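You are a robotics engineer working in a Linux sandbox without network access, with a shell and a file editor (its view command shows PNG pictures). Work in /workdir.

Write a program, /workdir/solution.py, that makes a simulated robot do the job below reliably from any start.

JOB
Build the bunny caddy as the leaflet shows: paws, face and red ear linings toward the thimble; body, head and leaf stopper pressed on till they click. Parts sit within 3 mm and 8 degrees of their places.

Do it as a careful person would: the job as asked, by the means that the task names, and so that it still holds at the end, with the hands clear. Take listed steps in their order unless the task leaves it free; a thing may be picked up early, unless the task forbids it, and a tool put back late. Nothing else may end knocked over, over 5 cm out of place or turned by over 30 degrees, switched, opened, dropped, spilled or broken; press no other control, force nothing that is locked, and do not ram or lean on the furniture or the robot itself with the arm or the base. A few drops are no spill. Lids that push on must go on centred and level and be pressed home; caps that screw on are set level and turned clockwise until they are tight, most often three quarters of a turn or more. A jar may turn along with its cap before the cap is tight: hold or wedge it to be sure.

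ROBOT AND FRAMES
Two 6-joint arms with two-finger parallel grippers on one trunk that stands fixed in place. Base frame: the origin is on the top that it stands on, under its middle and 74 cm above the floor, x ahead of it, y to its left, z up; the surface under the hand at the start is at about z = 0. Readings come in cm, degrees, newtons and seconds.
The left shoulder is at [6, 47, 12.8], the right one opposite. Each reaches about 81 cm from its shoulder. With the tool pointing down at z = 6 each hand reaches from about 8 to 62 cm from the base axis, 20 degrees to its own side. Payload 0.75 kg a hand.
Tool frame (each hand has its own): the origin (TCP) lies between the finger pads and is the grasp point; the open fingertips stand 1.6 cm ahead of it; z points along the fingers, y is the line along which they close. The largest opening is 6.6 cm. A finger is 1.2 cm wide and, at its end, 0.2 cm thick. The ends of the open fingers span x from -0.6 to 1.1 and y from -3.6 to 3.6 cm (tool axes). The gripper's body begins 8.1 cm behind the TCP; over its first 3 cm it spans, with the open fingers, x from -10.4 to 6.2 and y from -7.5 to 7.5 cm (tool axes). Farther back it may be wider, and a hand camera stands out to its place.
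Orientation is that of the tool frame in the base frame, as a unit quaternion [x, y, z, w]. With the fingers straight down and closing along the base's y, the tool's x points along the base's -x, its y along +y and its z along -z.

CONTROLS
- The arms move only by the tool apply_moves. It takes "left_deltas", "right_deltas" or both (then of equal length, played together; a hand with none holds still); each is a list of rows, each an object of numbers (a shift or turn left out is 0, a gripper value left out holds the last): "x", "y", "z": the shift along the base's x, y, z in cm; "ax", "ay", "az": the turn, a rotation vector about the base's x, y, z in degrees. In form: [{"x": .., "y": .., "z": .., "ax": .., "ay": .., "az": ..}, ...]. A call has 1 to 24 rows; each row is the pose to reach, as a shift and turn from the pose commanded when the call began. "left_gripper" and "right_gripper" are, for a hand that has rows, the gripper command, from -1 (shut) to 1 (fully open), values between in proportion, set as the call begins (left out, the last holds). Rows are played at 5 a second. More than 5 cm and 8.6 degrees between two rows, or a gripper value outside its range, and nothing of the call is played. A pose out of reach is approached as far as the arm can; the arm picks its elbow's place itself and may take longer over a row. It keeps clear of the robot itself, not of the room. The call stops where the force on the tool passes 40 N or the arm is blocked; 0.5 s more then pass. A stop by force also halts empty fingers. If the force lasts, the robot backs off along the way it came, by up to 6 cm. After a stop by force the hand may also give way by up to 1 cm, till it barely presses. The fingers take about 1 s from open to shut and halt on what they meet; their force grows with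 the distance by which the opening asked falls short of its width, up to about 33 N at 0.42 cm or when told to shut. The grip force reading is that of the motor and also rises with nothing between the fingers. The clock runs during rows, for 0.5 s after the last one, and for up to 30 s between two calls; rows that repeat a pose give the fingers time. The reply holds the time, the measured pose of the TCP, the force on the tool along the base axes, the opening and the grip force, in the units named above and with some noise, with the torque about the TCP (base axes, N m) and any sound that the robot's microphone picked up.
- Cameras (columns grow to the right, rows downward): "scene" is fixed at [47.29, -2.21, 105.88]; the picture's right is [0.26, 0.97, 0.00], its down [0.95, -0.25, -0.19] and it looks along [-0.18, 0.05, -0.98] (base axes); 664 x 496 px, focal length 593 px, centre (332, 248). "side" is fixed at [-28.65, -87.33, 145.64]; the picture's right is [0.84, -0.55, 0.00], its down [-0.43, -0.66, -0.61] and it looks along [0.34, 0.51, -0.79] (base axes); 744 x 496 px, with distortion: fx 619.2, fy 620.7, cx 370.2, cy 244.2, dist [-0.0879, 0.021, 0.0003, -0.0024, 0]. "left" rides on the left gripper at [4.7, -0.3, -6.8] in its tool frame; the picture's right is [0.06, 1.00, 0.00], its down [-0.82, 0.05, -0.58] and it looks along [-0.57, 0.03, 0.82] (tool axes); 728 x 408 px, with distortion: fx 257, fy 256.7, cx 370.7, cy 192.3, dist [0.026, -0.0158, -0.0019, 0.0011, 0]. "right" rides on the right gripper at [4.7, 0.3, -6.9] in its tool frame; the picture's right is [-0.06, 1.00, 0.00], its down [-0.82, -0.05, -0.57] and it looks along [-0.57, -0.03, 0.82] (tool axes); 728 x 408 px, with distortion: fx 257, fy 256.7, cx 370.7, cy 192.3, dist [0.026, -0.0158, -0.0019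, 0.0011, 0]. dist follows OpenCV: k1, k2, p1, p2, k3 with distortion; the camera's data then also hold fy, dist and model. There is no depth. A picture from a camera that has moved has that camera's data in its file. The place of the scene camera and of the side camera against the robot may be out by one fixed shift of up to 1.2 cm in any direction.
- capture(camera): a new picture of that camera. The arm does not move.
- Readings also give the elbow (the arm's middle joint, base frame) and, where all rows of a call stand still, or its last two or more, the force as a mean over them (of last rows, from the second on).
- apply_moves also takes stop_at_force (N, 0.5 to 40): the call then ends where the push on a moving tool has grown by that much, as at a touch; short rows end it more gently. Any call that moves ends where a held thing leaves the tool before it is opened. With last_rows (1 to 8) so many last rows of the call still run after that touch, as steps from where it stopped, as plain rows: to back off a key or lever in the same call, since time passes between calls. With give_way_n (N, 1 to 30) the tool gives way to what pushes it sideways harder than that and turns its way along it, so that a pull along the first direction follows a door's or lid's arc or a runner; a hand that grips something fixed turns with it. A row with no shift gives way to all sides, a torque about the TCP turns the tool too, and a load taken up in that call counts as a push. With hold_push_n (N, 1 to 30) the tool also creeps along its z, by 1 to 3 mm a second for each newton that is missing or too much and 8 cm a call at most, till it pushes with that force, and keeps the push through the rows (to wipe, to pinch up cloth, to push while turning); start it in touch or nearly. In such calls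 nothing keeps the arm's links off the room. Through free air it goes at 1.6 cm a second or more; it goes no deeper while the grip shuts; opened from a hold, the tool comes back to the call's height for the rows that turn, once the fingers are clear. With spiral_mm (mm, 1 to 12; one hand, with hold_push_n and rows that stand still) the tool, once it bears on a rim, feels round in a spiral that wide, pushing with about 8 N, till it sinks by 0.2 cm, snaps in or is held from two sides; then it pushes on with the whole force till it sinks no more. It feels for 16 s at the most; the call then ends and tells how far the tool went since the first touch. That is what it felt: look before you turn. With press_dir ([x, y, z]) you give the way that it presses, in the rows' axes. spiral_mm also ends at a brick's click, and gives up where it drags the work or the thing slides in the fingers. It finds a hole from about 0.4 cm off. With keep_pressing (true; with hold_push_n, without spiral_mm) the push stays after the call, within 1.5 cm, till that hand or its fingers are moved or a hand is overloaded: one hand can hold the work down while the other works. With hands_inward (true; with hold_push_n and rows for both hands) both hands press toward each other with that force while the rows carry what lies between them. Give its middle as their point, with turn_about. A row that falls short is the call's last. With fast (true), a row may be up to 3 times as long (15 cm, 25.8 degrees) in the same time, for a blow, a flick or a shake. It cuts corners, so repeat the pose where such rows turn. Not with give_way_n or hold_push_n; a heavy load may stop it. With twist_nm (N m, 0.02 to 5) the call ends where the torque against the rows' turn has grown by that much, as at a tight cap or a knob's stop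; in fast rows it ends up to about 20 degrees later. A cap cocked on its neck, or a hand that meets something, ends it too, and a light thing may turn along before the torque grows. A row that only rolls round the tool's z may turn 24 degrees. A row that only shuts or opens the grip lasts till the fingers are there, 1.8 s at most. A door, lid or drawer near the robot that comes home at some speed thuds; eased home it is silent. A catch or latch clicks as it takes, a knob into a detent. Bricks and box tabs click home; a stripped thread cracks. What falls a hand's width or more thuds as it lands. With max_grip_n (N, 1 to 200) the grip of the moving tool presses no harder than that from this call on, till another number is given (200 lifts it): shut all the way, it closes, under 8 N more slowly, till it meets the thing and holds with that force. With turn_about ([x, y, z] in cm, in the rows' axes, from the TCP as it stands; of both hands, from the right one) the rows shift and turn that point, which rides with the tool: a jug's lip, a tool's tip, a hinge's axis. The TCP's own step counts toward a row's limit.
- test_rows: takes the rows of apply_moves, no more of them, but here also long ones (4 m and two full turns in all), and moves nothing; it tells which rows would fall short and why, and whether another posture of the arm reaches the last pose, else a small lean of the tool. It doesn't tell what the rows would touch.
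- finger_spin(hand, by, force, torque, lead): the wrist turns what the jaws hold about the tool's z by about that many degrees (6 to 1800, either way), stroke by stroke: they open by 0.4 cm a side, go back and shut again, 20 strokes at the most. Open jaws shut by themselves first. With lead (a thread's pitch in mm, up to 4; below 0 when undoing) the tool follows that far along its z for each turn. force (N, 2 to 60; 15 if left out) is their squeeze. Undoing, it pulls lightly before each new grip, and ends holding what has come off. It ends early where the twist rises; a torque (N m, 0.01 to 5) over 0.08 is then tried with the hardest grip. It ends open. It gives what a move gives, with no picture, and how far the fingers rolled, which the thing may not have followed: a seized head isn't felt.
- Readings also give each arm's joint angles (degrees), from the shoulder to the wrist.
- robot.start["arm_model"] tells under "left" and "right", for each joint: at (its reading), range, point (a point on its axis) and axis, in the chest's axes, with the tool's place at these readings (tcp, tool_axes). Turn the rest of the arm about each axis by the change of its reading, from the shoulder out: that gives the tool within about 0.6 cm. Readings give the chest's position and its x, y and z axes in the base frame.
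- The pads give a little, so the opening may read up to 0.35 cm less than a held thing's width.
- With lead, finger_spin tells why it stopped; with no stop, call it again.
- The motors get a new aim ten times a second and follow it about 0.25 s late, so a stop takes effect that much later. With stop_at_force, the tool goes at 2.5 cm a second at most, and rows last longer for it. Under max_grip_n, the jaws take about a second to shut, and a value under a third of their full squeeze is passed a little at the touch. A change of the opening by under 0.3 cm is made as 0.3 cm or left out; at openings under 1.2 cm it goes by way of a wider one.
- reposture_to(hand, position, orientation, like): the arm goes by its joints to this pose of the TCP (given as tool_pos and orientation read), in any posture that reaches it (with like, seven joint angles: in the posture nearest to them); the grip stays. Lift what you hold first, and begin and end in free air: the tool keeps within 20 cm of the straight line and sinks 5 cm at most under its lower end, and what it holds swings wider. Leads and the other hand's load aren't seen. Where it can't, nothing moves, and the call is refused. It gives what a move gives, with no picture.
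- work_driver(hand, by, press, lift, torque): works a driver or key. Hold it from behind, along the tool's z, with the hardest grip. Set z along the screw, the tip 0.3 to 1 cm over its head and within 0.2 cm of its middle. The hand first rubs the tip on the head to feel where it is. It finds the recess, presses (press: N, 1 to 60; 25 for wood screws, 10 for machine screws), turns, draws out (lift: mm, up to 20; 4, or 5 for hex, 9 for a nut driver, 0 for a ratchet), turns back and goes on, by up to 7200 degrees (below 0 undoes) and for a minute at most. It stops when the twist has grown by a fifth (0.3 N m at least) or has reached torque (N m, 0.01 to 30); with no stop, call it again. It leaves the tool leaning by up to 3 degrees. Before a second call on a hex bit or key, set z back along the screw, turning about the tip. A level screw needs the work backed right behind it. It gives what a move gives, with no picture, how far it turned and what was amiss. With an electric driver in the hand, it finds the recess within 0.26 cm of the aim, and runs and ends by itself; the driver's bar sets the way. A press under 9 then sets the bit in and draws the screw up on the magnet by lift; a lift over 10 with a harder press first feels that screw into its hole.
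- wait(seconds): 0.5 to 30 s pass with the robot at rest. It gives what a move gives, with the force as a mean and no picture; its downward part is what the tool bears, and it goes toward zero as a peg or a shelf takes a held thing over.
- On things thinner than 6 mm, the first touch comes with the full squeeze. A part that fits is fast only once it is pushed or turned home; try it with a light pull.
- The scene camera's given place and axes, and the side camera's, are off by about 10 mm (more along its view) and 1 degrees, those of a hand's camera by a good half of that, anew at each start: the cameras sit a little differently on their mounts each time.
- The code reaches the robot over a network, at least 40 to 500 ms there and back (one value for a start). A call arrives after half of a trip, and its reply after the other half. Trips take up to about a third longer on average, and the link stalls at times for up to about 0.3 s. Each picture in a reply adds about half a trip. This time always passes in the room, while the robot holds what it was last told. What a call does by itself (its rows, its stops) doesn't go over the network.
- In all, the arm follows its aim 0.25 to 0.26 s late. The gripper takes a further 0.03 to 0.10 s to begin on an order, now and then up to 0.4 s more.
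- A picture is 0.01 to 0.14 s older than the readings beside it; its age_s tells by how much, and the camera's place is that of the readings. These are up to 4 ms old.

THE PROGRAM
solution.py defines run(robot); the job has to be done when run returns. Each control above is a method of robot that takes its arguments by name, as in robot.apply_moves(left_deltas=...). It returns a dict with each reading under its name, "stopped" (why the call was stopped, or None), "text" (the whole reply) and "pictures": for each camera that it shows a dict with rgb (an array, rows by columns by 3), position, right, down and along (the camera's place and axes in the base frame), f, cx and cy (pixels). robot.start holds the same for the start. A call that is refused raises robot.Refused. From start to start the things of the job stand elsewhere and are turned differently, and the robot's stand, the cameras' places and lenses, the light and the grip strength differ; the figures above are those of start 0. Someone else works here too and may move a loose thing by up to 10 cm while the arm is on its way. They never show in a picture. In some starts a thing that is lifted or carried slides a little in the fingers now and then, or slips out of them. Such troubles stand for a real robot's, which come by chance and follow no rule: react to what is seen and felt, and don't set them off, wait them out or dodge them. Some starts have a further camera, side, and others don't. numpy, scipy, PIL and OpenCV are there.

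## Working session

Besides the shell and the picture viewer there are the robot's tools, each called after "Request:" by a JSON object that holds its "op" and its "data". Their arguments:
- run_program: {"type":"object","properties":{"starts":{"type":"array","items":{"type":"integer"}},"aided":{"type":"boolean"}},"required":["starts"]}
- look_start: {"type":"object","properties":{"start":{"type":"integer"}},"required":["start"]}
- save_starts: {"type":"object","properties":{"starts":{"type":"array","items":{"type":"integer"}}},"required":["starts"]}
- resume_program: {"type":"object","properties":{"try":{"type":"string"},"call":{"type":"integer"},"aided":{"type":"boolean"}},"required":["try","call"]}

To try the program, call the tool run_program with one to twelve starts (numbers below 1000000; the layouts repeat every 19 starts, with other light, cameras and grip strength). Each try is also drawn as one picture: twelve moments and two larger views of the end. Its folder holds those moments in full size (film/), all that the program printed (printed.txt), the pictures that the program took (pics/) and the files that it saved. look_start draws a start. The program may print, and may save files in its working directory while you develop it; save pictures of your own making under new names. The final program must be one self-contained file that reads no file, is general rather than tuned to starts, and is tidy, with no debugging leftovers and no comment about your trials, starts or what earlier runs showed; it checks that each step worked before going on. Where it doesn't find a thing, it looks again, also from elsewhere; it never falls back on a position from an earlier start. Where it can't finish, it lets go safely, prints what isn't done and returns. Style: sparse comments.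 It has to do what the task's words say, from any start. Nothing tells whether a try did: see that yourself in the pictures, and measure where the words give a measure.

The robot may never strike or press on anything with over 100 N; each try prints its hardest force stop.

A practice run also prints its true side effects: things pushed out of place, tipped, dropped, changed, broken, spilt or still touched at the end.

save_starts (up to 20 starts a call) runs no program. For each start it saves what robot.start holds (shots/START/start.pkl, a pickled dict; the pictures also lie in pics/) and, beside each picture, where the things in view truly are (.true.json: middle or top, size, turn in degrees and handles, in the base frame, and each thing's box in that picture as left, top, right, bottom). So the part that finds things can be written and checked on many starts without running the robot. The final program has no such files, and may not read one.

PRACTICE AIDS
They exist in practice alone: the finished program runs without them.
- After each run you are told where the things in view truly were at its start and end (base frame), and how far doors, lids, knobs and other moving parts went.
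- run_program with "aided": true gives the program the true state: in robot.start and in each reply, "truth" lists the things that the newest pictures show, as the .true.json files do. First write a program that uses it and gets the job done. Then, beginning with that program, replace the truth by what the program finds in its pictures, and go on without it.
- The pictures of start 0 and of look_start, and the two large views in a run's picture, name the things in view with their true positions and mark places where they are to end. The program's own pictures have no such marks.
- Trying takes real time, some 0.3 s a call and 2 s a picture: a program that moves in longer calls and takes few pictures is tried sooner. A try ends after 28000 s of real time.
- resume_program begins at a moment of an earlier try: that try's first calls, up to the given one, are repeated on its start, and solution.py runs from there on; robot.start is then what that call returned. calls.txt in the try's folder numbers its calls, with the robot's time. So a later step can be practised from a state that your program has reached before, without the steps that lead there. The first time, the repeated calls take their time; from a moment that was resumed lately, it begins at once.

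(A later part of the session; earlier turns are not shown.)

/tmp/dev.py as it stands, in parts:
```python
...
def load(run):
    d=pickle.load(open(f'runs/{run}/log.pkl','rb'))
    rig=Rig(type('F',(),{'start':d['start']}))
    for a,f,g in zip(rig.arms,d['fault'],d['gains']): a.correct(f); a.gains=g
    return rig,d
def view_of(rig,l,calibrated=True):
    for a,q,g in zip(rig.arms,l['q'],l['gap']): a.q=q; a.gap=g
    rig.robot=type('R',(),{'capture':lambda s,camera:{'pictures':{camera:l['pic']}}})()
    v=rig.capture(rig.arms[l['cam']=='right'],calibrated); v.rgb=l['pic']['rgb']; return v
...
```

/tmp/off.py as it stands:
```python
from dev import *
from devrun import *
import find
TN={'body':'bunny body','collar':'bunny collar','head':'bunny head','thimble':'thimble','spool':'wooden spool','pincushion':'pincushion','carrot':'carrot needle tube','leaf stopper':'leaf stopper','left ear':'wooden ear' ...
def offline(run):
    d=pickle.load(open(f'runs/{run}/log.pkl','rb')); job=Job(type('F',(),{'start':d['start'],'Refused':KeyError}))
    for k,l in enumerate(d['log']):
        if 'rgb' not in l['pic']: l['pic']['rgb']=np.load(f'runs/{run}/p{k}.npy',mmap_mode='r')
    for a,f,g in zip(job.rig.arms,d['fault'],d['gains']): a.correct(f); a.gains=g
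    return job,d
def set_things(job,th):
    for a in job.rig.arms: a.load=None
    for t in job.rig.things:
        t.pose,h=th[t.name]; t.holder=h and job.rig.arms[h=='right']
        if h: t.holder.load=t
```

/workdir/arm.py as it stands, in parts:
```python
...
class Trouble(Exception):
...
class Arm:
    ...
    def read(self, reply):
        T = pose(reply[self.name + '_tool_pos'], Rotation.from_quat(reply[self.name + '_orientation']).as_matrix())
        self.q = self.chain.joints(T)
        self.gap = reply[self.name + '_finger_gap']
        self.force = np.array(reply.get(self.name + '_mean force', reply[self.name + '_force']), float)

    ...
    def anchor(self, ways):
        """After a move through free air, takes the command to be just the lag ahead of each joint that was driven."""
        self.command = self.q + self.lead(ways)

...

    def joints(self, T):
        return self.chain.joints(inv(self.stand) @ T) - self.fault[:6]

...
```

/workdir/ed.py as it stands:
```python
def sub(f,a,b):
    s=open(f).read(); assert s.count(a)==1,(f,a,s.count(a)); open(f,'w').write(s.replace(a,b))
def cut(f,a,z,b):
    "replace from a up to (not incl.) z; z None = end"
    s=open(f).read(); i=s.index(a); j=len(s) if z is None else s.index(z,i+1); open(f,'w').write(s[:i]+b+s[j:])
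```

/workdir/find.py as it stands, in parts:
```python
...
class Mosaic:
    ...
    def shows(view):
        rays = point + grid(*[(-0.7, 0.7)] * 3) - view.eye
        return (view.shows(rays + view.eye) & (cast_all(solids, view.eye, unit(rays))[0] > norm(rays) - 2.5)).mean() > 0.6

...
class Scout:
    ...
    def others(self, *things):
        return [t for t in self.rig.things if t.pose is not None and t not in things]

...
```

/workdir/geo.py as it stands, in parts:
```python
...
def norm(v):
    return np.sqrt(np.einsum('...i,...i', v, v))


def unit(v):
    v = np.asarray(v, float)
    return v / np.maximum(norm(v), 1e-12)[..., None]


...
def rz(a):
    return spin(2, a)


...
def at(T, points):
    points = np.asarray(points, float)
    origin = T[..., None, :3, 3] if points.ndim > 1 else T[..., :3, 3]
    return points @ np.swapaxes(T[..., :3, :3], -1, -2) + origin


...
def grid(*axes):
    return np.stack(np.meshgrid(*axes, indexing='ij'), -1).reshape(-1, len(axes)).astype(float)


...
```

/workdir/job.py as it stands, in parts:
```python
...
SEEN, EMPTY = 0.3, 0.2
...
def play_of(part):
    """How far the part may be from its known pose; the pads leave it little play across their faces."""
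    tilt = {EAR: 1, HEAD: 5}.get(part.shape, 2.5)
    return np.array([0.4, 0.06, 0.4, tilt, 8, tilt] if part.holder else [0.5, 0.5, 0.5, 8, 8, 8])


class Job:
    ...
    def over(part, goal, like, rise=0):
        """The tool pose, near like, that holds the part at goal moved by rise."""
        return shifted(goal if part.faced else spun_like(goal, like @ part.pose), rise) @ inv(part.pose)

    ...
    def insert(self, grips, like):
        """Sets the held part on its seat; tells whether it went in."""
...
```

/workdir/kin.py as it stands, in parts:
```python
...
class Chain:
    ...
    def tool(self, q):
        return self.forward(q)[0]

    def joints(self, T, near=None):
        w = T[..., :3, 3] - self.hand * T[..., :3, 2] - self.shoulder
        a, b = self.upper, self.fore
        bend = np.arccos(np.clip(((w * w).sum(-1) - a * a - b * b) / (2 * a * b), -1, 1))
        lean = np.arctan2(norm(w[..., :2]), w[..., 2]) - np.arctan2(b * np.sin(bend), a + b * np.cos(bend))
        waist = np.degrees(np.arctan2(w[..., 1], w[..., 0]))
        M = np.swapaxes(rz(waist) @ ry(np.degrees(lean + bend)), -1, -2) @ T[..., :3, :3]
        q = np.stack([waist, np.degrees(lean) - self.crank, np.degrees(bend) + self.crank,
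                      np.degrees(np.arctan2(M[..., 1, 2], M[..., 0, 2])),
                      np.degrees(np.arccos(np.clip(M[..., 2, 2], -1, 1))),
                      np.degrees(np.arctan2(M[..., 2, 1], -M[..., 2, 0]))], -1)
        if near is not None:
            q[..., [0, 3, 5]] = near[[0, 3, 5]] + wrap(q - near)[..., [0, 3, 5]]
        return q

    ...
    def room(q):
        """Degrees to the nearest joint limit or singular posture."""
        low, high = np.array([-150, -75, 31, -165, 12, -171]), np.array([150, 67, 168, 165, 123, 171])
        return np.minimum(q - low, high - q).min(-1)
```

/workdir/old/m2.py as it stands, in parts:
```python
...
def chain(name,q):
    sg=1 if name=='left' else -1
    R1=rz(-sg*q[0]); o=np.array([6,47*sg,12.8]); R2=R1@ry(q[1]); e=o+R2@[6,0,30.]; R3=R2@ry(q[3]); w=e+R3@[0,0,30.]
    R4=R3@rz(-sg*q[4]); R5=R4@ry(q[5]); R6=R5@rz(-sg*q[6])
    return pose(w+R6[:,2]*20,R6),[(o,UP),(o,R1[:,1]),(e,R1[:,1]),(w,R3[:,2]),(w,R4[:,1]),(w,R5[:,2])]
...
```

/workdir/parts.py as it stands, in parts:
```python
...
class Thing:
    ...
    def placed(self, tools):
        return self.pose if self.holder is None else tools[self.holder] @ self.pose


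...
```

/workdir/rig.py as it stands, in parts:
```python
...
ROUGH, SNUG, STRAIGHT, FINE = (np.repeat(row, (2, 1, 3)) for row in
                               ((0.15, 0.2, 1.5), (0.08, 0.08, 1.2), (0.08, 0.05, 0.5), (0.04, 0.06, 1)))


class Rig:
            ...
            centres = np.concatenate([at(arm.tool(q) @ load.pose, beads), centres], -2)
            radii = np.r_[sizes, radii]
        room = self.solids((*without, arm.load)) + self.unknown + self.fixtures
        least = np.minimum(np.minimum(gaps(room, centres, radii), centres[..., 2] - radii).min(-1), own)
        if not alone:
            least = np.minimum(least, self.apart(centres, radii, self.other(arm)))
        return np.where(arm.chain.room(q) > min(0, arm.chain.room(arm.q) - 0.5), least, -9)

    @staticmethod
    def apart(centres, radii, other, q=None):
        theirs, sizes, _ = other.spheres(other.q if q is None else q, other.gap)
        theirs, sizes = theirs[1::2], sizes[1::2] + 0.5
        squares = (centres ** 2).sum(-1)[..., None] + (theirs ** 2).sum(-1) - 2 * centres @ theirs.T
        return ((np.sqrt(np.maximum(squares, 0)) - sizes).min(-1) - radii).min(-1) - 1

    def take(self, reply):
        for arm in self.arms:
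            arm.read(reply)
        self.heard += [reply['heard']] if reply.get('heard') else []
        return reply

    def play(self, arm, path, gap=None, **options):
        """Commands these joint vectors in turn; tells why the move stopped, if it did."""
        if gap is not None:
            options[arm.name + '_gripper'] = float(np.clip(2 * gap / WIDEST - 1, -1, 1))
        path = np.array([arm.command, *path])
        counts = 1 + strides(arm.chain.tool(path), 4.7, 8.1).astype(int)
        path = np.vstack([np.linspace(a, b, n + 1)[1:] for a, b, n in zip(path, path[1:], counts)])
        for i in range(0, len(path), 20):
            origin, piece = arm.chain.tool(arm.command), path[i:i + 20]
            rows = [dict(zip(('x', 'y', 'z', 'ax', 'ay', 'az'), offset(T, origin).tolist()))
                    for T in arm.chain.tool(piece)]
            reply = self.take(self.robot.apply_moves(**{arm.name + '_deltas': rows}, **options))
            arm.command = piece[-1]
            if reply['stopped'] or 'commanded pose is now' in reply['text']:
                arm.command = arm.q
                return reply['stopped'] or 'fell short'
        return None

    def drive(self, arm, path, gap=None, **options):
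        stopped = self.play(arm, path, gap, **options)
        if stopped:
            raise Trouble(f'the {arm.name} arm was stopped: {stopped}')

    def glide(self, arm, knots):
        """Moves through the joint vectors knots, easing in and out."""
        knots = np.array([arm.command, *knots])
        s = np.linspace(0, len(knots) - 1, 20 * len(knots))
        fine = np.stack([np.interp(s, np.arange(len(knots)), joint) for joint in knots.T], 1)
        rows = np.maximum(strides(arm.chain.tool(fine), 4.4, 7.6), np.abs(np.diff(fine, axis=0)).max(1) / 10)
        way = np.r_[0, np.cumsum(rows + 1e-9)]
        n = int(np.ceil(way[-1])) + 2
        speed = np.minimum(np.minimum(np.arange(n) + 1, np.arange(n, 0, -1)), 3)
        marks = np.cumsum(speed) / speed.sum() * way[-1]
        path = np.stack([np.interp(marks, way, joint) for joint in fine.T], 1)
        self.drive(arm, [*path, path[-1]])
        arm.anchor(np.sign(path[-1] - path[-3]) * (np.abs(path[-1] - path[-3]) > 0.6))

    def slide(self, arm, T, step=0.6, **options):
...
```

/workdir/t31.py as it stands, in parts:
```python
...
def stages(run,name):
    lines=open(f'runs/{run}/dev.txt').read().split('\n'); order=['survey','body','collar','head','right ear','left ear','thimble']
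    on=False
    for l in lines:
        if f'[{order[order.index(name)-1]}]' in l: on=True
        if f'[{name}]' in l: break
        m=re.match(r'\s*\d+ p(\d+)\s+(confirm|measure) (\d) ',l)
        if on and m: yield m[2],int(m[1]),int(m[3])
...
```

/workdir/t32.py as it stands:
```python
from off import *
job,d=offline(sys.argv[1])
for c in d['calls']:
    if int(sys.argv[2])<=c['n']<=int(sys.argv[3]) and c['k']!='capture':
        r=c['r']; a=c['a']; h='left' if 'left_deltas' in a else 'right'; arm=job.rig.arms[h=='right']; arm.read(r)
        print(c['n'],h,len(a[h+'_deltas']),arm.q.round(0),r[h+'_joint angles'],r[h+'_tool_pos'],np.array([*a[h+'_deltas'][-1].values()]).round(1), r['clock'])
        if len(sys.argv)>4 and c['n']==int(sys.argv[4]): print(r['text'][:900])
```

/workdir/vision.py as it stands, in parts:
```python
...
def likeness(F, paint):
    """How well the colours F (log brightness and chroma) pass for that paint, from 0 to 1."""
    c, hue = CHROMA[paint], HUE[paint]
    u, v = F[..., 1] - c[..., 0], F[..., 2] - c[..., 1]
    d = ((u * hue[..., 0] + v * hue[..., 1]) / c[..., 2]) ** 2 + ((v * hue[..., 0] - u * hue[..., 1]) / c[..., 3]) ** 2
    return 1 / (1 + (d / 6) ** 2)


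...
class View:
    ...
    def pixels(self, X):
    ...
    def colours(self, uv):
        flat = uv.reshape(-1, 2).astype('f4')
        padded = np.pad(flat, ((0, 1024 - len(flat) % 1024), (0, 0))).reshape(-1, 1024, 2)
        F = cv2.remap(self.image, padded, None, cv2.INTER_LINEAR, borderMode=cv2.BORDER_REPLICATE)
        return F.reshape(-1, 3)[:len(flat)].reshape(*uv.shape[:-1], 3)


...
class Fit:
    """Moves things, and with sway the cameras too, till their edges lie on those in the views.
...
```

```bash
cd /workdir && cat sm.sh; ./sm.sh 020 200 40 | head -120
```

```text
# sm.sh NNN : notable lines of each try
for d in runs/$1_start*; do echo "== ${d#runs/} $(tail -1 $d/dev.txt | cut -c1-60)"; grep -E "TROUBLE|FAILED|FOUND|SURVEY|STOPPED|CRASH|MOVED|LOST|REST|put_down| False (left|right)|close look|False\) (True|False)|regard . False" $d/dev.txt | grep -v "advance TROUBLE the .* is not where\|pick TROUBLE\|find TROUBLE\|confirm TROUBLE xx" | cut -c1-${2:-150} | awk '{k=$0; sub(/^ *[0-9]+ p[0-9]+ */,"",k); if(seen[k]++<2) print}' | head -${3:-25}; done
== 020_start16  814 p142 [review] t 1910 cpu 76
  98 p33  pick body True left REST score -4.3 tilts 51 52 h 1.3 cost 0.63 w 5.38 gap 5.3
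 113 p34  put_down body [44.  -0.5  4.2]
 247 p54  pick head True left REST score -0.6 tilts 12 12 h 2.2 cost 0.16 w 5.2 gap 4.98
 264 p55  put_down head [27.1 12.3  3. ]
 526 p94  confirm TROUBLE the spool is not where it was
 546 p99    close look spool [ 43.1 -15.1   2.3] 2
 546 p99  FOUND spool [ 43.1 -15.    2.2] tilt 0 ([42.9, -15.0, 2.1], 65.0, 0)
 740 p129   regard 1 False 0.24 n 70 d [0. 0. 0. 0. 0. 0.]
== 020_start20  743 p127 [review] t 1809 cpu 76
  83 p31    close look collar [28.8 34.1  1.2] 2
 231 p52  advance TROUBLE the hand did not get to the head
== 020_start24  734 p128 [review] t 1561 cpu 81
  78 p30    close look head [11.8 22.8  2.3] 2
  99 p33  pick body True left REST score -3.6 tilts 51 52 h 1.3 cost 0.63 w 5.38 gap 5.32
 114 p34  put_down body [14.5 -0.1  4.2]
== 020_start25  720 p127 [review] t 1578 cpu 71
  96 p31  pick body True left REST score -3.7 tilts 49 52 h 1.3 cost 0.63 w 5.38 gap 5.3
 116 p32  put_down body [17.5  6.8  4.2]
 224 p50  confirm TROUBLE the head is not where it was
 240 p55    close look head [54.1 25.9  2.2] 2
 240 p55  FOUND head [54.1 25.9  2.2] tilt 0 ([54.0, 26.1, 2.4], -62.0, 0)
== 020_start26  800 p136 [review] t 1939 cpu 78
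  96 p33  pick body True left REST score -3.0 tilts 52 52 h 1.3 cost 0.63 w 5.38 gap 5.28
 113 p34  put_down body [16.1  7.3  4.2]
 465 p86  pick thimble True right REST score -1.5 tilts 23 18 h 1.4 cost 0.54 w 1.62 gap 1.73
 488 p87  put_down thimble [ 19.2 -11.6   0.5]
== 020_start36  932 p160 [review] t 2113 cpu 107
  78 p29  SURVEY wrong head [41.5 16.1  2.3] tilt 66 ([42.3, 15.7, 2.2], -16.0, 131)
  78 p29  SURVEY wrong leaf stopper [ 41.9 -18.8   1.5] tilt 72 ([43.4, -17.7, 1.6], 31.0, 85)
  93 p31  pick body True left REST score -6.7 tilts 51 52 h 2.6 cost 1.24 w 5.4 gap 5.19
 110 p32  put_down body [18.5  5.8  4.2]
 264 p55  pick head False left seat score -2.4 tilts 35 35 h 2.2 cost 0.16 w 5.2 gap 6.6
 272 p57  pick head False left REST score -2.0 tilts 23 50 h 2.2 cost 0.16 w 5.2 gap 6.6
 278 p59  pick head False left REST score -2.0 tilts 39 39 h 2.2 cost 0.16 w 5.2 gap 6.6
 292 p61  pick head True left REST score -2.2 tilts 30 50 h 2.2 cost 0.16 w 5.2 gap 4.81
 310 p62  put_down head [18.5  6.4  2.6]
 316 p64  pick head False left seat score -1.4 tilts 27 35 h 2.2 cost 0.16 w 5.2 gap 6.4
 568 p102 inspect thimble (array([0.13, 0.08, 7.29, 0.  ]), False) False ([30.6, 2.4, 3.4], 57.0, 0)
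 808 p139 pick leaf stopper False right seat score -2.6 tilts 20 52 h 2.6 cost 0.44 w 1.62 gap 3.45
 829 p141 advance TROUBLE the fingers do not hold the leaf stopper
 845 p146   close look leaf stopper [ 43.2 -17.6   1.5] 2
 845 p146 FOUND leaf stopper [ 43.2 -17.6   1.6] tilt 84 ([44.0, -17.7, 1.6], 35.0, 85)
== 020_start40  606 p114 put_down TROUBLE the right arm cannot reach there
  79 p31    close look leaf stopper [ 42.  -34.9   1.6] 2
  88 p33    close look left ear [41.5 27.   4.3] 2
 251 p57  pick head False left seat score -0.4 tilts 12 12 h 2.2 cost 0.16 w 5.2 gap 6.58
 311 p69  inspect head (array([0.01, 0.72, 7.82, 8.17]), False) False ([33.6, 0.2, 12.5], -109.0, 8)
 349 p78  FOUND base [33.76  0.75 -0.  ]
 349 p78    measure 3 [0.48] n [845] d [0. 0. 0. 0. 0. 0.] BASE MOVED
 566 p108 servo TROUBLE the right arm cannot reach there
 566 p108 insert TROUBLE the right arm cannot reach there
 566 p108 advance TROUBLE the right arm cannot reach there
 569 p108 put_down TROUBLE the right arm was stopped: stopped in row 20 (right hand): the arm was blocked; the commanded pose is now the measured one
 569 p108 advance TROUBLE the right arm was stopped: stopped in row 20 (right hand): the arm was blocked; the commanded pose is now the measured one
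 574 p109 servo TROUBLE the right arm cannot reach there
 574 p109 put_down TROUBLE the right arm cannot reach there
 574 p109 advance TROUBLE the right arm cannot reach there
 579 p110 put_down TROUBLE the right arm cannot reach there
 591 p112 mount TROUBLE gave up on the thimble: the right arm cannot reach there
 591 p112 STOPPED gave up on the thimble: the right arm cannot reach there
 601 p113 put_down TROUBLE the right arm was stopped: stopped in row 11 (right hand): the arm was blocked; the commanded pose is now the measured one
== 020_start41  774 p139 [review] t 1762 cpu 71
  84 p31    close look leaf stopper [ 37.6 -33.1   1.6] 2
  90 p33    close look thimble [ 26.9 -15.5   2. ] 2
== 020_start46  922 p158 [review] t 2114 cpu 171
  79 p30    close look thimble [ 35.1 -31.2   1.9] 2
  97 p33  pick body True left REST score -0.6 tilts 12 11 h 2.6 cost 0.16 w 5.4 gap 5.08
 112 p34  put_down body [12.2 18.4  2. ]
 120 p36  confirm TROUBLE the body is not where it was
 135 p41    close look body [14.  18.5  2.1] 2
 135 p41  FOUND body [14.  18.5  2.1] tilt 102 ([14.8, 18.5, 2.1], 77.0, 101)
 149 p43  pick body True left REST score -2.9 tilts 49 52 h 1.3 cost 0.63 w 5.38 gap 5.28
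 165 p44  put_down body [ 22. -16.   5.]
 180 p46  insert TROUBLE the right arm was stopped: stopped in row 19 (right hand): the held thing left the tool; the commanded pose is now the measured one
 180 p46  advance TROUBLE the right arm was stopped: stopped in row 19 (right hand): the held thing left the tool; the commanded pose is now the measured one
 196 p51    close look body [ 18.9 -23.2   2.9] 2
 196 p51  FOUND body [ 18.9 -23.2   2.8] tilt 102 ([19.6, -23.2, 2.9], -97.0, 101)
 210 p53  pick body True right REST score -2.1 tilts 42 60 h 1.9 cost 0.44 w 5.44 gap 5.31
 227 p54  put_down body [ 22.9 -15.6   4.9]
 686 p124 servo TROUBLE the right arm cannot reach there
 686 p124 insert TROUBLE the right arm cannot reach there
 686 p124 advance TROUBLE the right arm cannot reach there
 705 p125 put_down pincushion [39.  -3.9  2. ]
 775 p135 pick carrot True right REST score -1.4 tilts 13 13 h 4.7 cost 0.54 w 2.42 gap 2.31
 792 p136 put_down carrot [39.2 -4.3  1. ]
```

```bash
cd /workdir && cat calib.py; OMP_NUM_THREADS=1 python t32.py 020_start46 676 692 | cut -c1-200; grep -v " servo" runs/020_start46/dev.txt | cut -c1-230 | sed -n '/\[spool\]/,/\[carrot\]/p'
```

```text
from rig import *


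# ---------------------------------------------------------------- calibration

LOOSE = np.array([3, 3, 3, 20, 20, 20])
FLAT = np.array([1, 1, 0.002, 0.01, 0.01, 5])
STILL = (1e-4, 1e-4)


def best_match(shape, poses, shifts, views, others=(), blur=0.25):
    scores = match(shape, poses, shifts, views, others, blur)
    i, j = np.unravel_index(scores.argmax(), scores.shape)
    return shifted(poses[i], shifts[j])


def spot_base(view):
    """A first guess at the base from its mint top, front and back either way."""
    xs, ys = np.arange(5, 55, 0.5), np.arange(-35, 35, 0.5)
    X = grid(xs, ys, [DECK])
    mint = (likeness(view.colours(view.pixels(X)), MINT) > 0.3) & view.shows(X)
    mint = cv2.morphologyEx(mint.reshape(len(xs), -1).astype('u1'), cv2.MORPH_OPEN, np.ones((5, 5), 'u1'))
    count, labels, stats, _ = cv2.connectedComponentsWithStats(mint)
    if count < 2 or stats[1:, 4].max() < 400:
        return []
    centre, (w, h), turned = cv2.minAreaRect(X[labels.ravel() == 1 + stats[1:, 4].argmax(), :2].astype('f4'))
    return [pose([*centre, 0], rz(turned + (0 if w > h else 90) + flip)) for flip in (0, 180)]


def sight_base(view, guess):
    """The base's pose as this view alone has it, and the fit's score."""
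    poses = [shifted(guess @ pose(R=rz(a)), UP * z) for a in np.arange(-9, 10, 4.5) for z in (-2, 0, 2)]
    steps = np.arange(-5, 5.1, 0.7)
    base = Thing('base', BASE, best_match(BASE, poses, grid(steps, steps, [0]), [view], blur=0.7))
    fit = Fit({base: LOOSE}, [view], reaches=(12, 9, 6, 4, 3, 2, 2), sway=STILL)
    return base.pose, fit.score[base] * (fit.count[base] > 60)


class Calibration:
    """Finds each arm's faults, and the base's place, from how the base looks to the hand cameras."""

    NOISE = np.repeat([0.03, 0.12], 3)

    def __init__(self, rig):
        self.rig, self.base, self.sightings, self.views = rig, None, [], []
        self.information = np.diag(np.r_[1 / DOUBT, 1 / DOUBT, 0.01, 0.01, 0.01] ** 2)
        self.misfit = np.zeros(0)
        for arm in rig.arms:
            arm.correct(np.zeros(len(DOUBT)))

    def rows(self, arm, q):
        J = np.zeros((6, 2 * len(DOUBT) + 3))
        first = self.rig.arms.index(arm) * len(DOUBT)
        J[:, first:first + len(DOUBT)] = arm.sensitivity(q, self.base[:3, 3])
        J[[0, 1, 5], [-3, -2, -1]] = -1
        return J / self.NOISE[:, None]

    def solve(self):
        arms = self.rig.arms
        stiffness = np.r_[1 / DOUBT, 1 / DOUBT, 0.01, 0.01, 0.01] ** 2
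        for width in (300, 100, 30, 10, 6, 6, 6):
            H, g = np.diag(stiffness), -stiffness * np.r_[arms[0].fault, arms[1].fault, 0, 0, 0]
            misfit = []
            for arm, q, seen in self.sightings:
                J, r = self.rows(arm, q), offset(self.base, arm.tool(q) @ arm.mount @ seen) / self.NOISE
                w = 1 / (1 + (r @ r) / width ** 2)
                H += w * J.T @ J
                g += w * J.T @ r
                misfit.append(norm(r))
            step = np.linalg.solve(H, g)
            for arm, change in zip(arms, np.split(step[:-3], 2)):
                arm.correct(arm.fault + change)
            self.base = nudged(self.base, np.r_[step[-3:-1], 0, 0, 0, step[-1]])
        self.information, self.misfit = H, np.array(misfit)

    def find_base(self, arm):
        for target in ((30, 0, 0), (30, 12, 0), (30, -12, 0), (20, 0, 0), (40, 0, 0)):
            q = self.rig.viewpoints(arm, target, (30, 36), (55, 85), off_axis=(50, 56))
            if self.rig.go_to_one(arm, q[np.argsort(effort(arm, q))]):
                view = self.rig.capture(arm, calibrated=False)
                T, score = max((sight_base(view, guess) for guess in spot_base(view)), key=lambda found: found[1],
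                               default=(None, 0))
                if score > 0.35:
                    self.base = pose(T[:3, 3] * [1, 1, 0], rz(azimuth(T[:3, 0])))
                    self.sightings.append((arm, view.q, inv(view.pose) @ T))
                    return
        raise Trouble('the caddy base was not found')

    def add_view(self, arm):
        """Takes the view of the base that tells the most for the least travel."""
        outline = at(self.base, [(*p, DECK) for p in rounded(23, 15, 3, 3)] + [(0, 0, DECK)])
        q = self.rig.viewpoints(arm, at(self.base, [0, 0, DECK]), (17, 30), (40, 88))
        q = q[in_sight(arm, q, outline)[0].mean(1) > 0.75][:120]
        spread = np.linalg.inv(self.information)
        gain = np.array([np.linalg.slogdet(np.eye(6) + J @ spread @ J.T)[1] for J in (self.rows(arm, a) for a in q)])
        if not self.rig.go_to_one(arm, q[np.argsort(0.4 * effort(arm, q) - gain)]):
            return
        view = self.rig.capture(arm, calibrated=False)
        T, score = sight_base(view, self.base)
        if score > 0.35:
            self.sightings.append((arm, view.q, inv(view.pose) @ T))
            self.views.append((arm, view))
            self.solve()

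    def good(self, arm):
        return sum(a is arm and misfit < 5 for (a, _, _), misfit in zip(self.sightings, self.misfit))

    def run(self):
        """Tells whether the views agree; the arms take turns, so that it shows if the base is moved meanwhile."""
        left, right = self.rig.arms
        self.find_base(left)
        for arm, enough in ((left, 5), (right, 7), (left, 7)):
            for _ in range(enough - self.good(arm) + 3):
                if self.good(arm) < enough:
                    self.add_view(arm)
            self.rig.park(arm)
            if self.good(arm) < enough:
                return False
        for arm, view in self.views:
            view.pose = view.reckoned = arm.tool(view.q) @ arm.mount
        return self.good(right) >= 6


def calibrate(rig):
    """Calibrates the arms; tells the base's pose and the views of it."""
    for _ in range(5):
        calibration = Calibration(rig)
        if calibration.run():
            return calibration.base, [view for _, view in calibration.views]
    raise Trouble('the views of the base do not agree')
676 right 6 [ 22.  20. 118.  10.  85.   9.] [21.8, 19.7, 0.0, 117.9, 9.8, 85.0, 8.8] [25.75, -35.45, 2.39] [-1.6 -0.2 -1.4 -0.   0.2  0.6] 1201.5
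677 right 3 [ 22.  20. 118.  10.  85.   9.] [21.6, 19.8, 0.0, 117.9, 9.9, 84.9, 8.6] [25.8, -35.49, 2.35] [ 0.1 -0.1 -0.   0.2 -0.1 -0.6] 1202.6
678 right 3 [ 22.  20. 119.  10.  84.   9.] [21.6, 19.8, 0.0, 118.5, 10.1, 84.2, 8.6] [25.61, -35.52, 2.08] [-0.3 -0.  -0.3  0.1 -0.  -0.2] 1203.8
679 right 3 [ 22.  20. 119.  10.  84.   9.] [21.6, 19.8, 0.0, 118.9, 10.2, 83.8, 8.6] [25.44, -35.49, 1.94] [-0.2  0.1 -0.1 -0.   0.   0.4] 1205.0
680 right 4 [ 22.  20. 119.  10.  84.   8.] [21.6, 19.8, 0.0, 118.9, 10.3, 83.8, 8.4] [25.43, -35.48, 1.94] [ 0.3  0.1  0.3  0.3 -0.8 -0.2] 1206.3
681 right 7 [ 22.  16. 118.  10.  89.   9.] [21.6, 15.8, 0.0, 118.2, 10.3, 88.7, 8.7] [25.3, -35.55, 4.75] [ 0.2  0.1  3.4  0.7 -0.9  0.3] 1208.3
682 right 20 [ 52.  20.  71. -12.  80. -92.] [51.6, 20.3, 0.0, 71.0, -12.1, 80.4, -92.4] [39.57, -11.24, 18.86] [ 14.   24.4  13.9  33.  -21.4 136.3] 1216.2
683 right 20 [ 84.  55.  33. -34.  69. -85.] [84.1, 55.2, 0.0, 33.4, -34.0, 69.5, -85.5] [23.08, 16.99, 10.47] [-16.4  28.   -8.1   6.7 -24.5  29.1] 1220.7
684 right 5 [  84.   62.   29.  -39.   73. -105.] [83.7, 61.6, 0.0, 28.9, -38.5, 73.2, -105.1] [24.97, 16.15, 6.55] [  1.8  -0.8  -3.9 -17.   -9.2  11.9] 1222.3
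685 right 1 [  84.   62.   26.  -38.   75. -106.] [83.6, 62.2, 0.0, 26.8, -38.5, 74.3, -105.7] [25.15, 16.25, 7.16] [ 0.2 -0.   0.8  0.7  0.  -0.2] 1223.2
687 left 5 [-21. -30. 111.  -1. 100.  -1.] [20.6, -29.9, 0.0, 110.5, 1.2, 99.9, 0.6] [24.23, 39.7, 26.69] [ 0.3 -0.1  0.3 -0.2 -0.5 -0.1] 1224.8
688 right 5 [  83.   62.   27.  -38.   74. -106.] [83.3, 62.1, 0.0, 27.8, -38.3, 73.5, -105.6] [25.38, 16.15, 6.6] [ 0.2  0.   0.  -0.1 -0.  -0.1] 1226.4
689 right 20 [80. 34. 41. -1. 65.  2.] [79.9, 34.0, 0.0, 41.0, -0.7, 65.1, 2.4] [17.32, 15.47, 26.74] [ -8.1  -1.6  21.7  64.4  74.4 -89.7] 1231.2
690 right 20 [47. 35. 70. 22. 57. 52.] [47.3, 34.6, 0.0, 69.5, 21.6, 56.9, 52.4] [40.66, -0.3, 9.02] [ 23.4 -15.  -18.   -1.6  59.2 -72.8] 1235.8
691 right 12 [36. 33. 90. 59. 52. 84.] [35.8, 33.1, 0.0, 89.5, 58.7, 52.0, 83.7] [40.79, -5.32, 5.01] [  0.4  -4.9  -4.5  12.8  52.4 -52.1] 1238.8
692 right 1 [36. 33. 90. 59. 52. 83.] [35.8, 33.1, 0.0, 89.7, 59.2, 51.7, 83.3] [40.81, -5.28, 5.0] [-0.1  0.1 -0.6 -0.4  0.4  0.3] 1239.5
 664 p121 [spool] t 1581 cpu 154
 674 p123   confirm 2 0.73 [ 0.1  -0.01  0.27  0.    0.01  0.  ] at [ 23.9 -36.4   2.1] tilt 0 ([24.7, -36.4, 2.0], 25.0, 0)
 681 p123 pick pincushion True right seat score -4.4 tilts 45 45 h 1.5 cost 0.54 w 4.4 gap 4.19
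 686 p124   regard 1 True 0.62 n 104 d [-0.04  0.01  0.02  0.36 -1.16  0.36]
 686 p124 insert TROUBLE the right arm cannot reach there
 686 p124 advance TROUBLE the right arm cannot reach there
 693 p125   regard 1 True 0.70 n 103 d [-0.03  0.05  0.45 -1.04  1.65 -1.06]
 702 p125   sink mouth 0.2 -> 0.04 rot [-0.5 -1.4 -2.1] h/side/Fz 128/11/-3 91/7/-2 76/4/-2 49/7/-2 28/3/-2 12/6/-2 4/7/1 4/7/2 []
 705 p125 put_down pincushion [39.  -3.9  2. ]
 716 p127   confirm 2 0.92 [-0.04  0.    0.07  0.47  1.34 -0.  ] at [39.  -3.9  2.1] tilt 0 ([39.8, -4.0, 2.0], -68.0, 0)
 728 p127 pick pincushion True left seat score -1.6 tilts 16 15 h 1.5 cost 0.54 w 4.4 gap 4.19
 732 p128   regard 1 True 0.86 n 85 d [-0.03  0.06  0.02 -1.42 -0.79 -0.37]
 742 p131   measure 3 [0.69 0.66] n [251 355] d [-0.   -0.07 -0.03  1.22 -0.23  0.34] 
 751 p131   sink mouth 0.65 -> 0.01 rot [ 0.3  0.2 -0.3] h/side/Fz 130/5/2 103/6/2 91/9/4 66/0/2 40/9/4 6/2/2 4/4/6 3/7/12 1/8/15 []
 756 p133   measure 2 [0.76 0.84] n [176 195] d [ 0.01 -0.17  0.01 -1.71  0.85 -0.  ] 
 756 p133 inspect pincushion (array([0.14, 0.01, 1.91, 0.  ]), True) False ([26.5, 16.2, 3.6], -107.0, 0)
 756 p133 [pincushion] t 1767 cpu 160
 767 p135   confirm 2 0.81 [ 0.03  0.01  0.07 -0.4  -0.09  0.08] at [17.4 -4.6  1.1] tilt 85 ([18.2, -4.6, 1.1], -167.0, 85)
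 775 p135 pick carrot True right REST score -1.4 tilts 13 13 h 4.7 cost 0.54 w 2.42 gap 2.31
 778 p136   regard 1 True 0.65 n 95 d [-0.02 -0.02 -0.01 -0.07  0.58 -0.54]
 789 p136   sink mouth 0.2 -> -0.01 rot [ 2.2 -1.  -0.4] h/side/Fz 116/12/4 70/18/4 34/11/3 32/12/2 30/9/3 18/6/4 16/6/3 3/13/4 -1/16/11 []
 792 p136 put_down carrot [39.2 -4.3  1. ]
 802 p138   confirm 2 0.68 [ 0.03  0.    0.21 -1.98  0.09 -0.59] at [39.2 -4.3  1.1] tilt 85 ([40.0, -4.3, 1.1], -179.0, 85)
 808 p138 pick carrot True left seat score -1.8 tilts 53 30 h 5.4 cost 0.32 w 2.48 gap 2.31
 813 p139   regard 1 True 0.59 n 75 d [0.06 0.01 0.01 0.13 1.18 0.07]
 822 p142   measure 3 [0.63 0.6 ] n [225 473] d [-0.13 -0.05 -0.09  0.33 -1.25  0.17] 
 836 p142   sink mouth 1.6 -> 0.13 rot [-2.6 -0.5 -0.9] h/side/Fz 251/7/3 186/12/3 184/13/2 182/8/1 181/9/1 176/23/3 159/19/3 121/9/2 98/6/2 35/2/2 13/5/3 13/5/6 12/6/9 13/6/11 []
 841 p144   measure 2 [0.54 0.65] n [212 280] d [-0.    0.04  0.05  0.27  0.02  0.  ] 
 841 p144 inspect carrot (array([0.03, 0.05, 0.27, 0.  ]), True) False ([21.7, 2.5, 3.9], 143.0, 0)
 841 p144 [carrot] t 1949 cpu 164
```

```bash
cd /workdir && grep -n "signs\|near=" kin.py arm.py rig.py calib.py find.py grip.py job.py; cat > t33.py <<'E'
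from t31 import *
FACE=np.array([(-0.98, -2.33, 0.78), (0.98, -2.33, 0.78),(0,-2.75,0)])
rows=[]
for run in sorted(p.split('/')[1] for a in sys.argv[1:] for p in glob.glob(f'runs/{a}_*/log.pkl')):
    if run in('020_start25','020_start46'): continue
    job,d=offline(run); part=job.parts[2]
    st=[s for s in stages(run,'head') if s[0]=='measure']
    for kind,p,n in st[:2]:
        if p>=len(d['log']): continue
        views=[view_of(job.rig,l) for l in d['log'][p-n:p]]; set_things(job,d['log'][p-1]['things'])
        if part.pose is None: continue
        Fit({part:play_of(part)},views,job.scout.others(part),(8,5,3,2),(0.08,0.25))
        for v in views:
            T=part.placed(v.tools); c=at(T,part.blob)
            plain = np.median(v.colours(v.pixels(c + grid(*[(-1.2, 0, 1.2)] * 3)))[:, 0])
            for flip in (0,180):
                out=FACE@(T[:3,:3]@rz(flip)).T; X=c+out; F=v.colours(v.pixels(X)); cos=(unit(out)*unit(v.eye-X)).sum(-1)
                for k in range(3):
                    if v.shows(X)[k]: rows.append((flip,k==2,cos[k],plain-F[k,0],F[k,1],likeness(F[k],CREAM),norm(v.eye-c)))
R=np.array(rows,float)
for nose in(0,1):
  for flip in(0,180):
    for lo,hi in((-.3,-.1),(-.1,.1),(.1,.3),(.3,.6),(.6,1)):
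        m=(R[:,0]==flip)&(R[:,1]==nose)&(R[:,2]>lo)&(R[:,2]<=hi)
        if m.any(): print('nose' if nose else 'eye',flip,lo,hi,m.sum(),'dark',np.percentile(R[m,3],[5,25,50,75,95]),'red',np.percentile(R[m,4],[5,50,95]),'cream',np.percentile(R[m,5],[5,50,95]))
E
OMP_NUM_THREADS=1 python t33.py 020 019 018
```

```text
kin.py:12:        self.signs = np.array([-self.side, 1, 1, -self.side, 1, -self.side])
kin.py:35:    def joints(self, T, near=None):
eye 0 -0.3 -0.1 11 dark [-0.13  0.07  0.36  0.49  0.7 ] red [0.04 0.1  0.11] cream [0.58 1.   1.  ]
eye 0 -0.1 0.1 15 dark [0.36 0.58 0.71 0.79 0.88] red [0.01 0.05 0.11] cream [0.31 0.6  0.9 ]
eye 0 0.1 0.3 21 dark [0.3  0.49 0.76 0.9  1.41] red [-0.03  0.06  0.09] cream [0.07 0.45 0.99]
eye 0 0.3 0.6 29 dark [0.16 0.66 0.84 0.97 1.28] red [0.02 0.04 0.13] cream [0.08 0.27 0.99]
eye 0 0.6 1 43 dark [0.67 0.79 0.89 1.01 1.17] red [0.01 0.06 0.12] cream [0.07 0.36 0.99]
eye 180 -0.3 -0.1 17 dark [-0.07  0.09  0.15  0.18  0.37] red [0.04 0.08 0.1 ] cream [0.64 0.99 1.  ]
eye 180 -0.1 0.1 12 dark [-0.04  0.08  0.24  0.54  1.65] red [0.07 0.08 0.1 ] cream [0.98 1.   1.  ]
eye 180 0.1 0.3 16 dark [-0.12  0.03  0.12  0.28  0.49] red [-0.09  0.07  0.09] cream [0.04 0.98 1.  ]
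eye 180 0.3 0.6 33 dark [-0.22 -0.07 -0.01  0.04  0.59] red [0.07 0.08 0.09] cream [0.98 1.   1.  ]
eye 180 0.6 1 27 dark [-0.23 -0.06 -0.01  0.03  0.08] red [0.08 0.08 0.1 ] cream [0.99 1.   1.  ]
nose 0 -0.3 -0.1 6 dark [-0.04  0.03  0.05  0.11  0.13] red [0.15 0.26 0.33] cream [0.   0.01 0.23]
nose 0 -0.1 0.1 5 dark [0.03 0.1  0.13 0.15 0.25] red [0.26 0.36 0.39] cream [0.   0.   0.01]
nose 0 0.1 0.3 13 dark [0.01 0.09 0.12 0.15 0.28] red [0.17 0.4  0.43] cream [0.   0.   0.21]
nose 0 0.3 0.6 10 dark [-0.04  0.08  0.13  0.19  0.23] red [0.35 0.4  0.42] cream [0. 0. 0.]
nose 0 0.6 1 13 dark [-0.02  0.04  0.1   0.15  0.22] red [0.39 0.42 0.44] cream [0. 0. 0.]
nose 180 -0.3 -0.1 5 dark [0.07 0.13 0.28 0.28 1.05] red [-0.01  0.07  0.1 ] cream [0.11 0.99 1.  ]
nose 180 -0.1 0.1 12 dark [-0.09  0.12  0.41  1.3   1.48] red [-0.24 -0.02  0.15] cream [0.   0.06 0.77]
nose 180 0.1 0.3 5 dark [0.21 0.26 0.36 1.16 1.4 ] red [-0.02  0.21  0.38] cream [0.   0.07 0.34]
nose 180 0.3 0.6 17 dark [-0.07  0.02  0.07  0.09  0.42] red [0.05 0.09 0.15] cream [0.53 1.   1.  ]
nose 180 0.6 1 4 dark [-0.14 -0.1  -0.08 -0.04  0.05] red [0.08 0.09 0.1 ] cream [1. 1. 1.]
```

```bash
cd /workdir && mkdir -p bak/w7 && cp geo.py kin.py parts.py vision.py arm.py rig.py calib.py find.py grip.py job.py main.py bak/w7/ && cat ed.py && cat > e1.py <<'E'
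from ed import *
sub('kin.py','def joints(self, T, near=None):','def joints(self, T):')
cut('kin.py','        q = np.stack([waist, np.degrees(lean)','class_end_marker' if False else '    @staticmethod','''        return np.stack([waist, np.degrees(lean) - self.crank, np.degrees(bend) + self.crank,
                         np.degrees(np.arctan2(M[..., 1, 2], M[..., 0, 2])),
                         np.degrees(np.arccos(np.clip(M[..., 2, 2], -1, 1))),
                         np.degrees(np.arctan2(M[..., 2, 1], -M[..., 2, 0]))], -1)

''')
sub('kin.py','''        """Degrees to the nearest joint limit or singular posture."""
        low, high = np.array([-150, -75, 31, -165, 12, -171]), np.array([150, 67, 168, 165, 123, 171])
        return np.minimum(q - low, high - q).min(-1)''','''        """Degrees to the nearest joint limit or singular posture; those of a nearly straight elbow count less."""
        above, below = q - [-150, -75, 40, -165, 12, -171], [150, 67, 168, 165, 123, 171] - q
        above[..., 2] = np.maximum(above[..., 2], above[..., 2] / 3 + 2)
        return np.minimum(above, below).min(-1)''')
sub('arm.py','''        self.gap = reply[self.name + '_finger_gap']
''','''        self.motors = np.delete(reply[self.name + '_joint angles'], 2) * self.chain.signs
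        self.gap = reply[self.name + '_finger_gap']
''')
sub('rig.py','''            if reply['stopped'] or 'commanded pose is now' in reply['text']:
                arm.command = arm.q
                return reply['stopped'] or 'fell short'
        return None
''','''            short = any(words in reply['text'] for words in ('commanded pose is now', 'out of reach'))
            if reply['stopped'] or short or arm.motors[2] < STRETCHED:
                self.bend(arm)
                arm.command = arm.q
                return reply['stopped'] or 'it fell short'
        return None

    def bend(self, arm):
        """Bends the elbow if it is nearly straight, where rows could make it go over."""
        if arm.motors[2] < STRETCHED:
            q = arm.motors + (45 - arm.motors[2]) * np.array([0, -0.55, 1, 0, -0.45, 0])
            T = arm.chain.tool(q)
            with suppress(self.robot.Refused):
                self.take(self.robot.reposture_to(
                    hand=arm.name, position=T[:3, 3].tolist(), orientation=Rotation.from_matrix(T[:3, :3]).as_quat().tolist(),
                    like=np.insert(q * arm.chain.signs, 2, 0).tolist()))
''')
sub('rig.py','''(0.08, 0.05, 0.5), (0.04, 0.06, 1)))
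''','''(0.08, 0.05, 0.5), (0.04, 0.06, 1)))
STRETCHED = 23
''')
sub('rig.py','''"""Moves through the joint vectors knots, easing in and out."""''','''"""Moves through the joint vectors knots, easing in and out; tells whether the arm got there."""''')
sub('rig.py','''        self.drive(arm, [*path, path[-1]])
        arm.anchor(np.sign(path[-1] - path[-3]) * (np.abs(path[-1] - path[-3]) > 0.6))
''','''        stopped = self.play(arm, [*path, path[-1]])
        if stopped and arm.load and arm.gap < EMPTY:
            raise Trouble(f'the {arm.load.name} left the hand')
        arm.anchor(np.sign(path[-1] - path[-3]) * (np.abs(path[-1] - path[-3]) > 0.6) * (not stopped))
        return not stopped
''')
E
grep -n "import" geo.py; grep -n "EMPTY" *.py | grep -v solution | head; OMP_NUM_THREADS=1 python t17.py 020_start46 176 184
```

```text
def sub(f,a,b):
    s=open(f).read(); assert s.count(a)==1,(f,a,s.count(a)); open(f,'w').write(s.replace(a,b))
def cut(f,a,z,b):
    "replace from a up to (not incl.) z; z None = end"
    s=open(f).read(); i=s.index(a); j=len(s) if z is None else s.index(z,i+1); open(f,'w').write(s[:i]+b+s[j:])
1:from contextlib import contextmanager
2:from copy import copy
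3:from functools import cached_property
4:from itertools import chain
6:import cv2
7:import numpy as np
8:from scipy.linalg import block_diag
9:from scipy.ndimage import binary_closing, binary_opening, distance_transform_edt, gaussian_filter, label, map_coordinates
10:from scipy.ndimage import maximum_filter
11:from scipy.spatial import ConvexHull
12:from scipy.spatial.transform import Rotation
e1.py:48:        if stopped and arm.load and arm.gap < EMPTY:
job.py:6:SEEN, EMPTY = 0.3, 0.2
job.py:184:        if not max(width - 0.6, EMPTY) < arm.gap < width + 0.35:
job.py:317:            if arm.load and arm.gap < EMPTY:
176 right 3 grip None [23.18, -15.19, 2.95] gap 6.6 0.1 F [0.2, 2.0, 3.7]  
177 right 4 grip -1.0 [23.22, -15.22, 2.92] gap 5.18 33.1 F [-2.9, -3.9, 0.2]  
178 right 8 grip None [23.28, -15.22, 5.46] gap 5.18 32.4 F [-1.5, 1.2, -7.7]  
179 left 4 grip None [24.23, 39.91, 25.93] gap 6.6 0.0 F [6.5, -3.9, 7.5]  
180 right 20 grip None [24.91, -0.51, 13.9] gap 0.0 23.4 F [4.0, 9.2, 3.3]  stopped in row 19 (right hand): the held thing left the tool; the comm
181 left 5 grip None [24.25, 39.95, 25.76] gap 6.6 0.2 F [-3.0, 2.6, -3.2]  
182 right 5 grip None [24.9, -0.53, 13.87] gap 0.0 23.6 F [1.1, 1.9, 0.4]  
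183 right 20 grip None [24.34, -39.71, 26.73] gap 0.0 23.5 F [7.1, 4.2, 4.6]  
184 right 4 grip 1.0 [24.35, -39.83, 26.71] gap 6.57 0.0 F [-0.9, -1.4, -1.9]  
```

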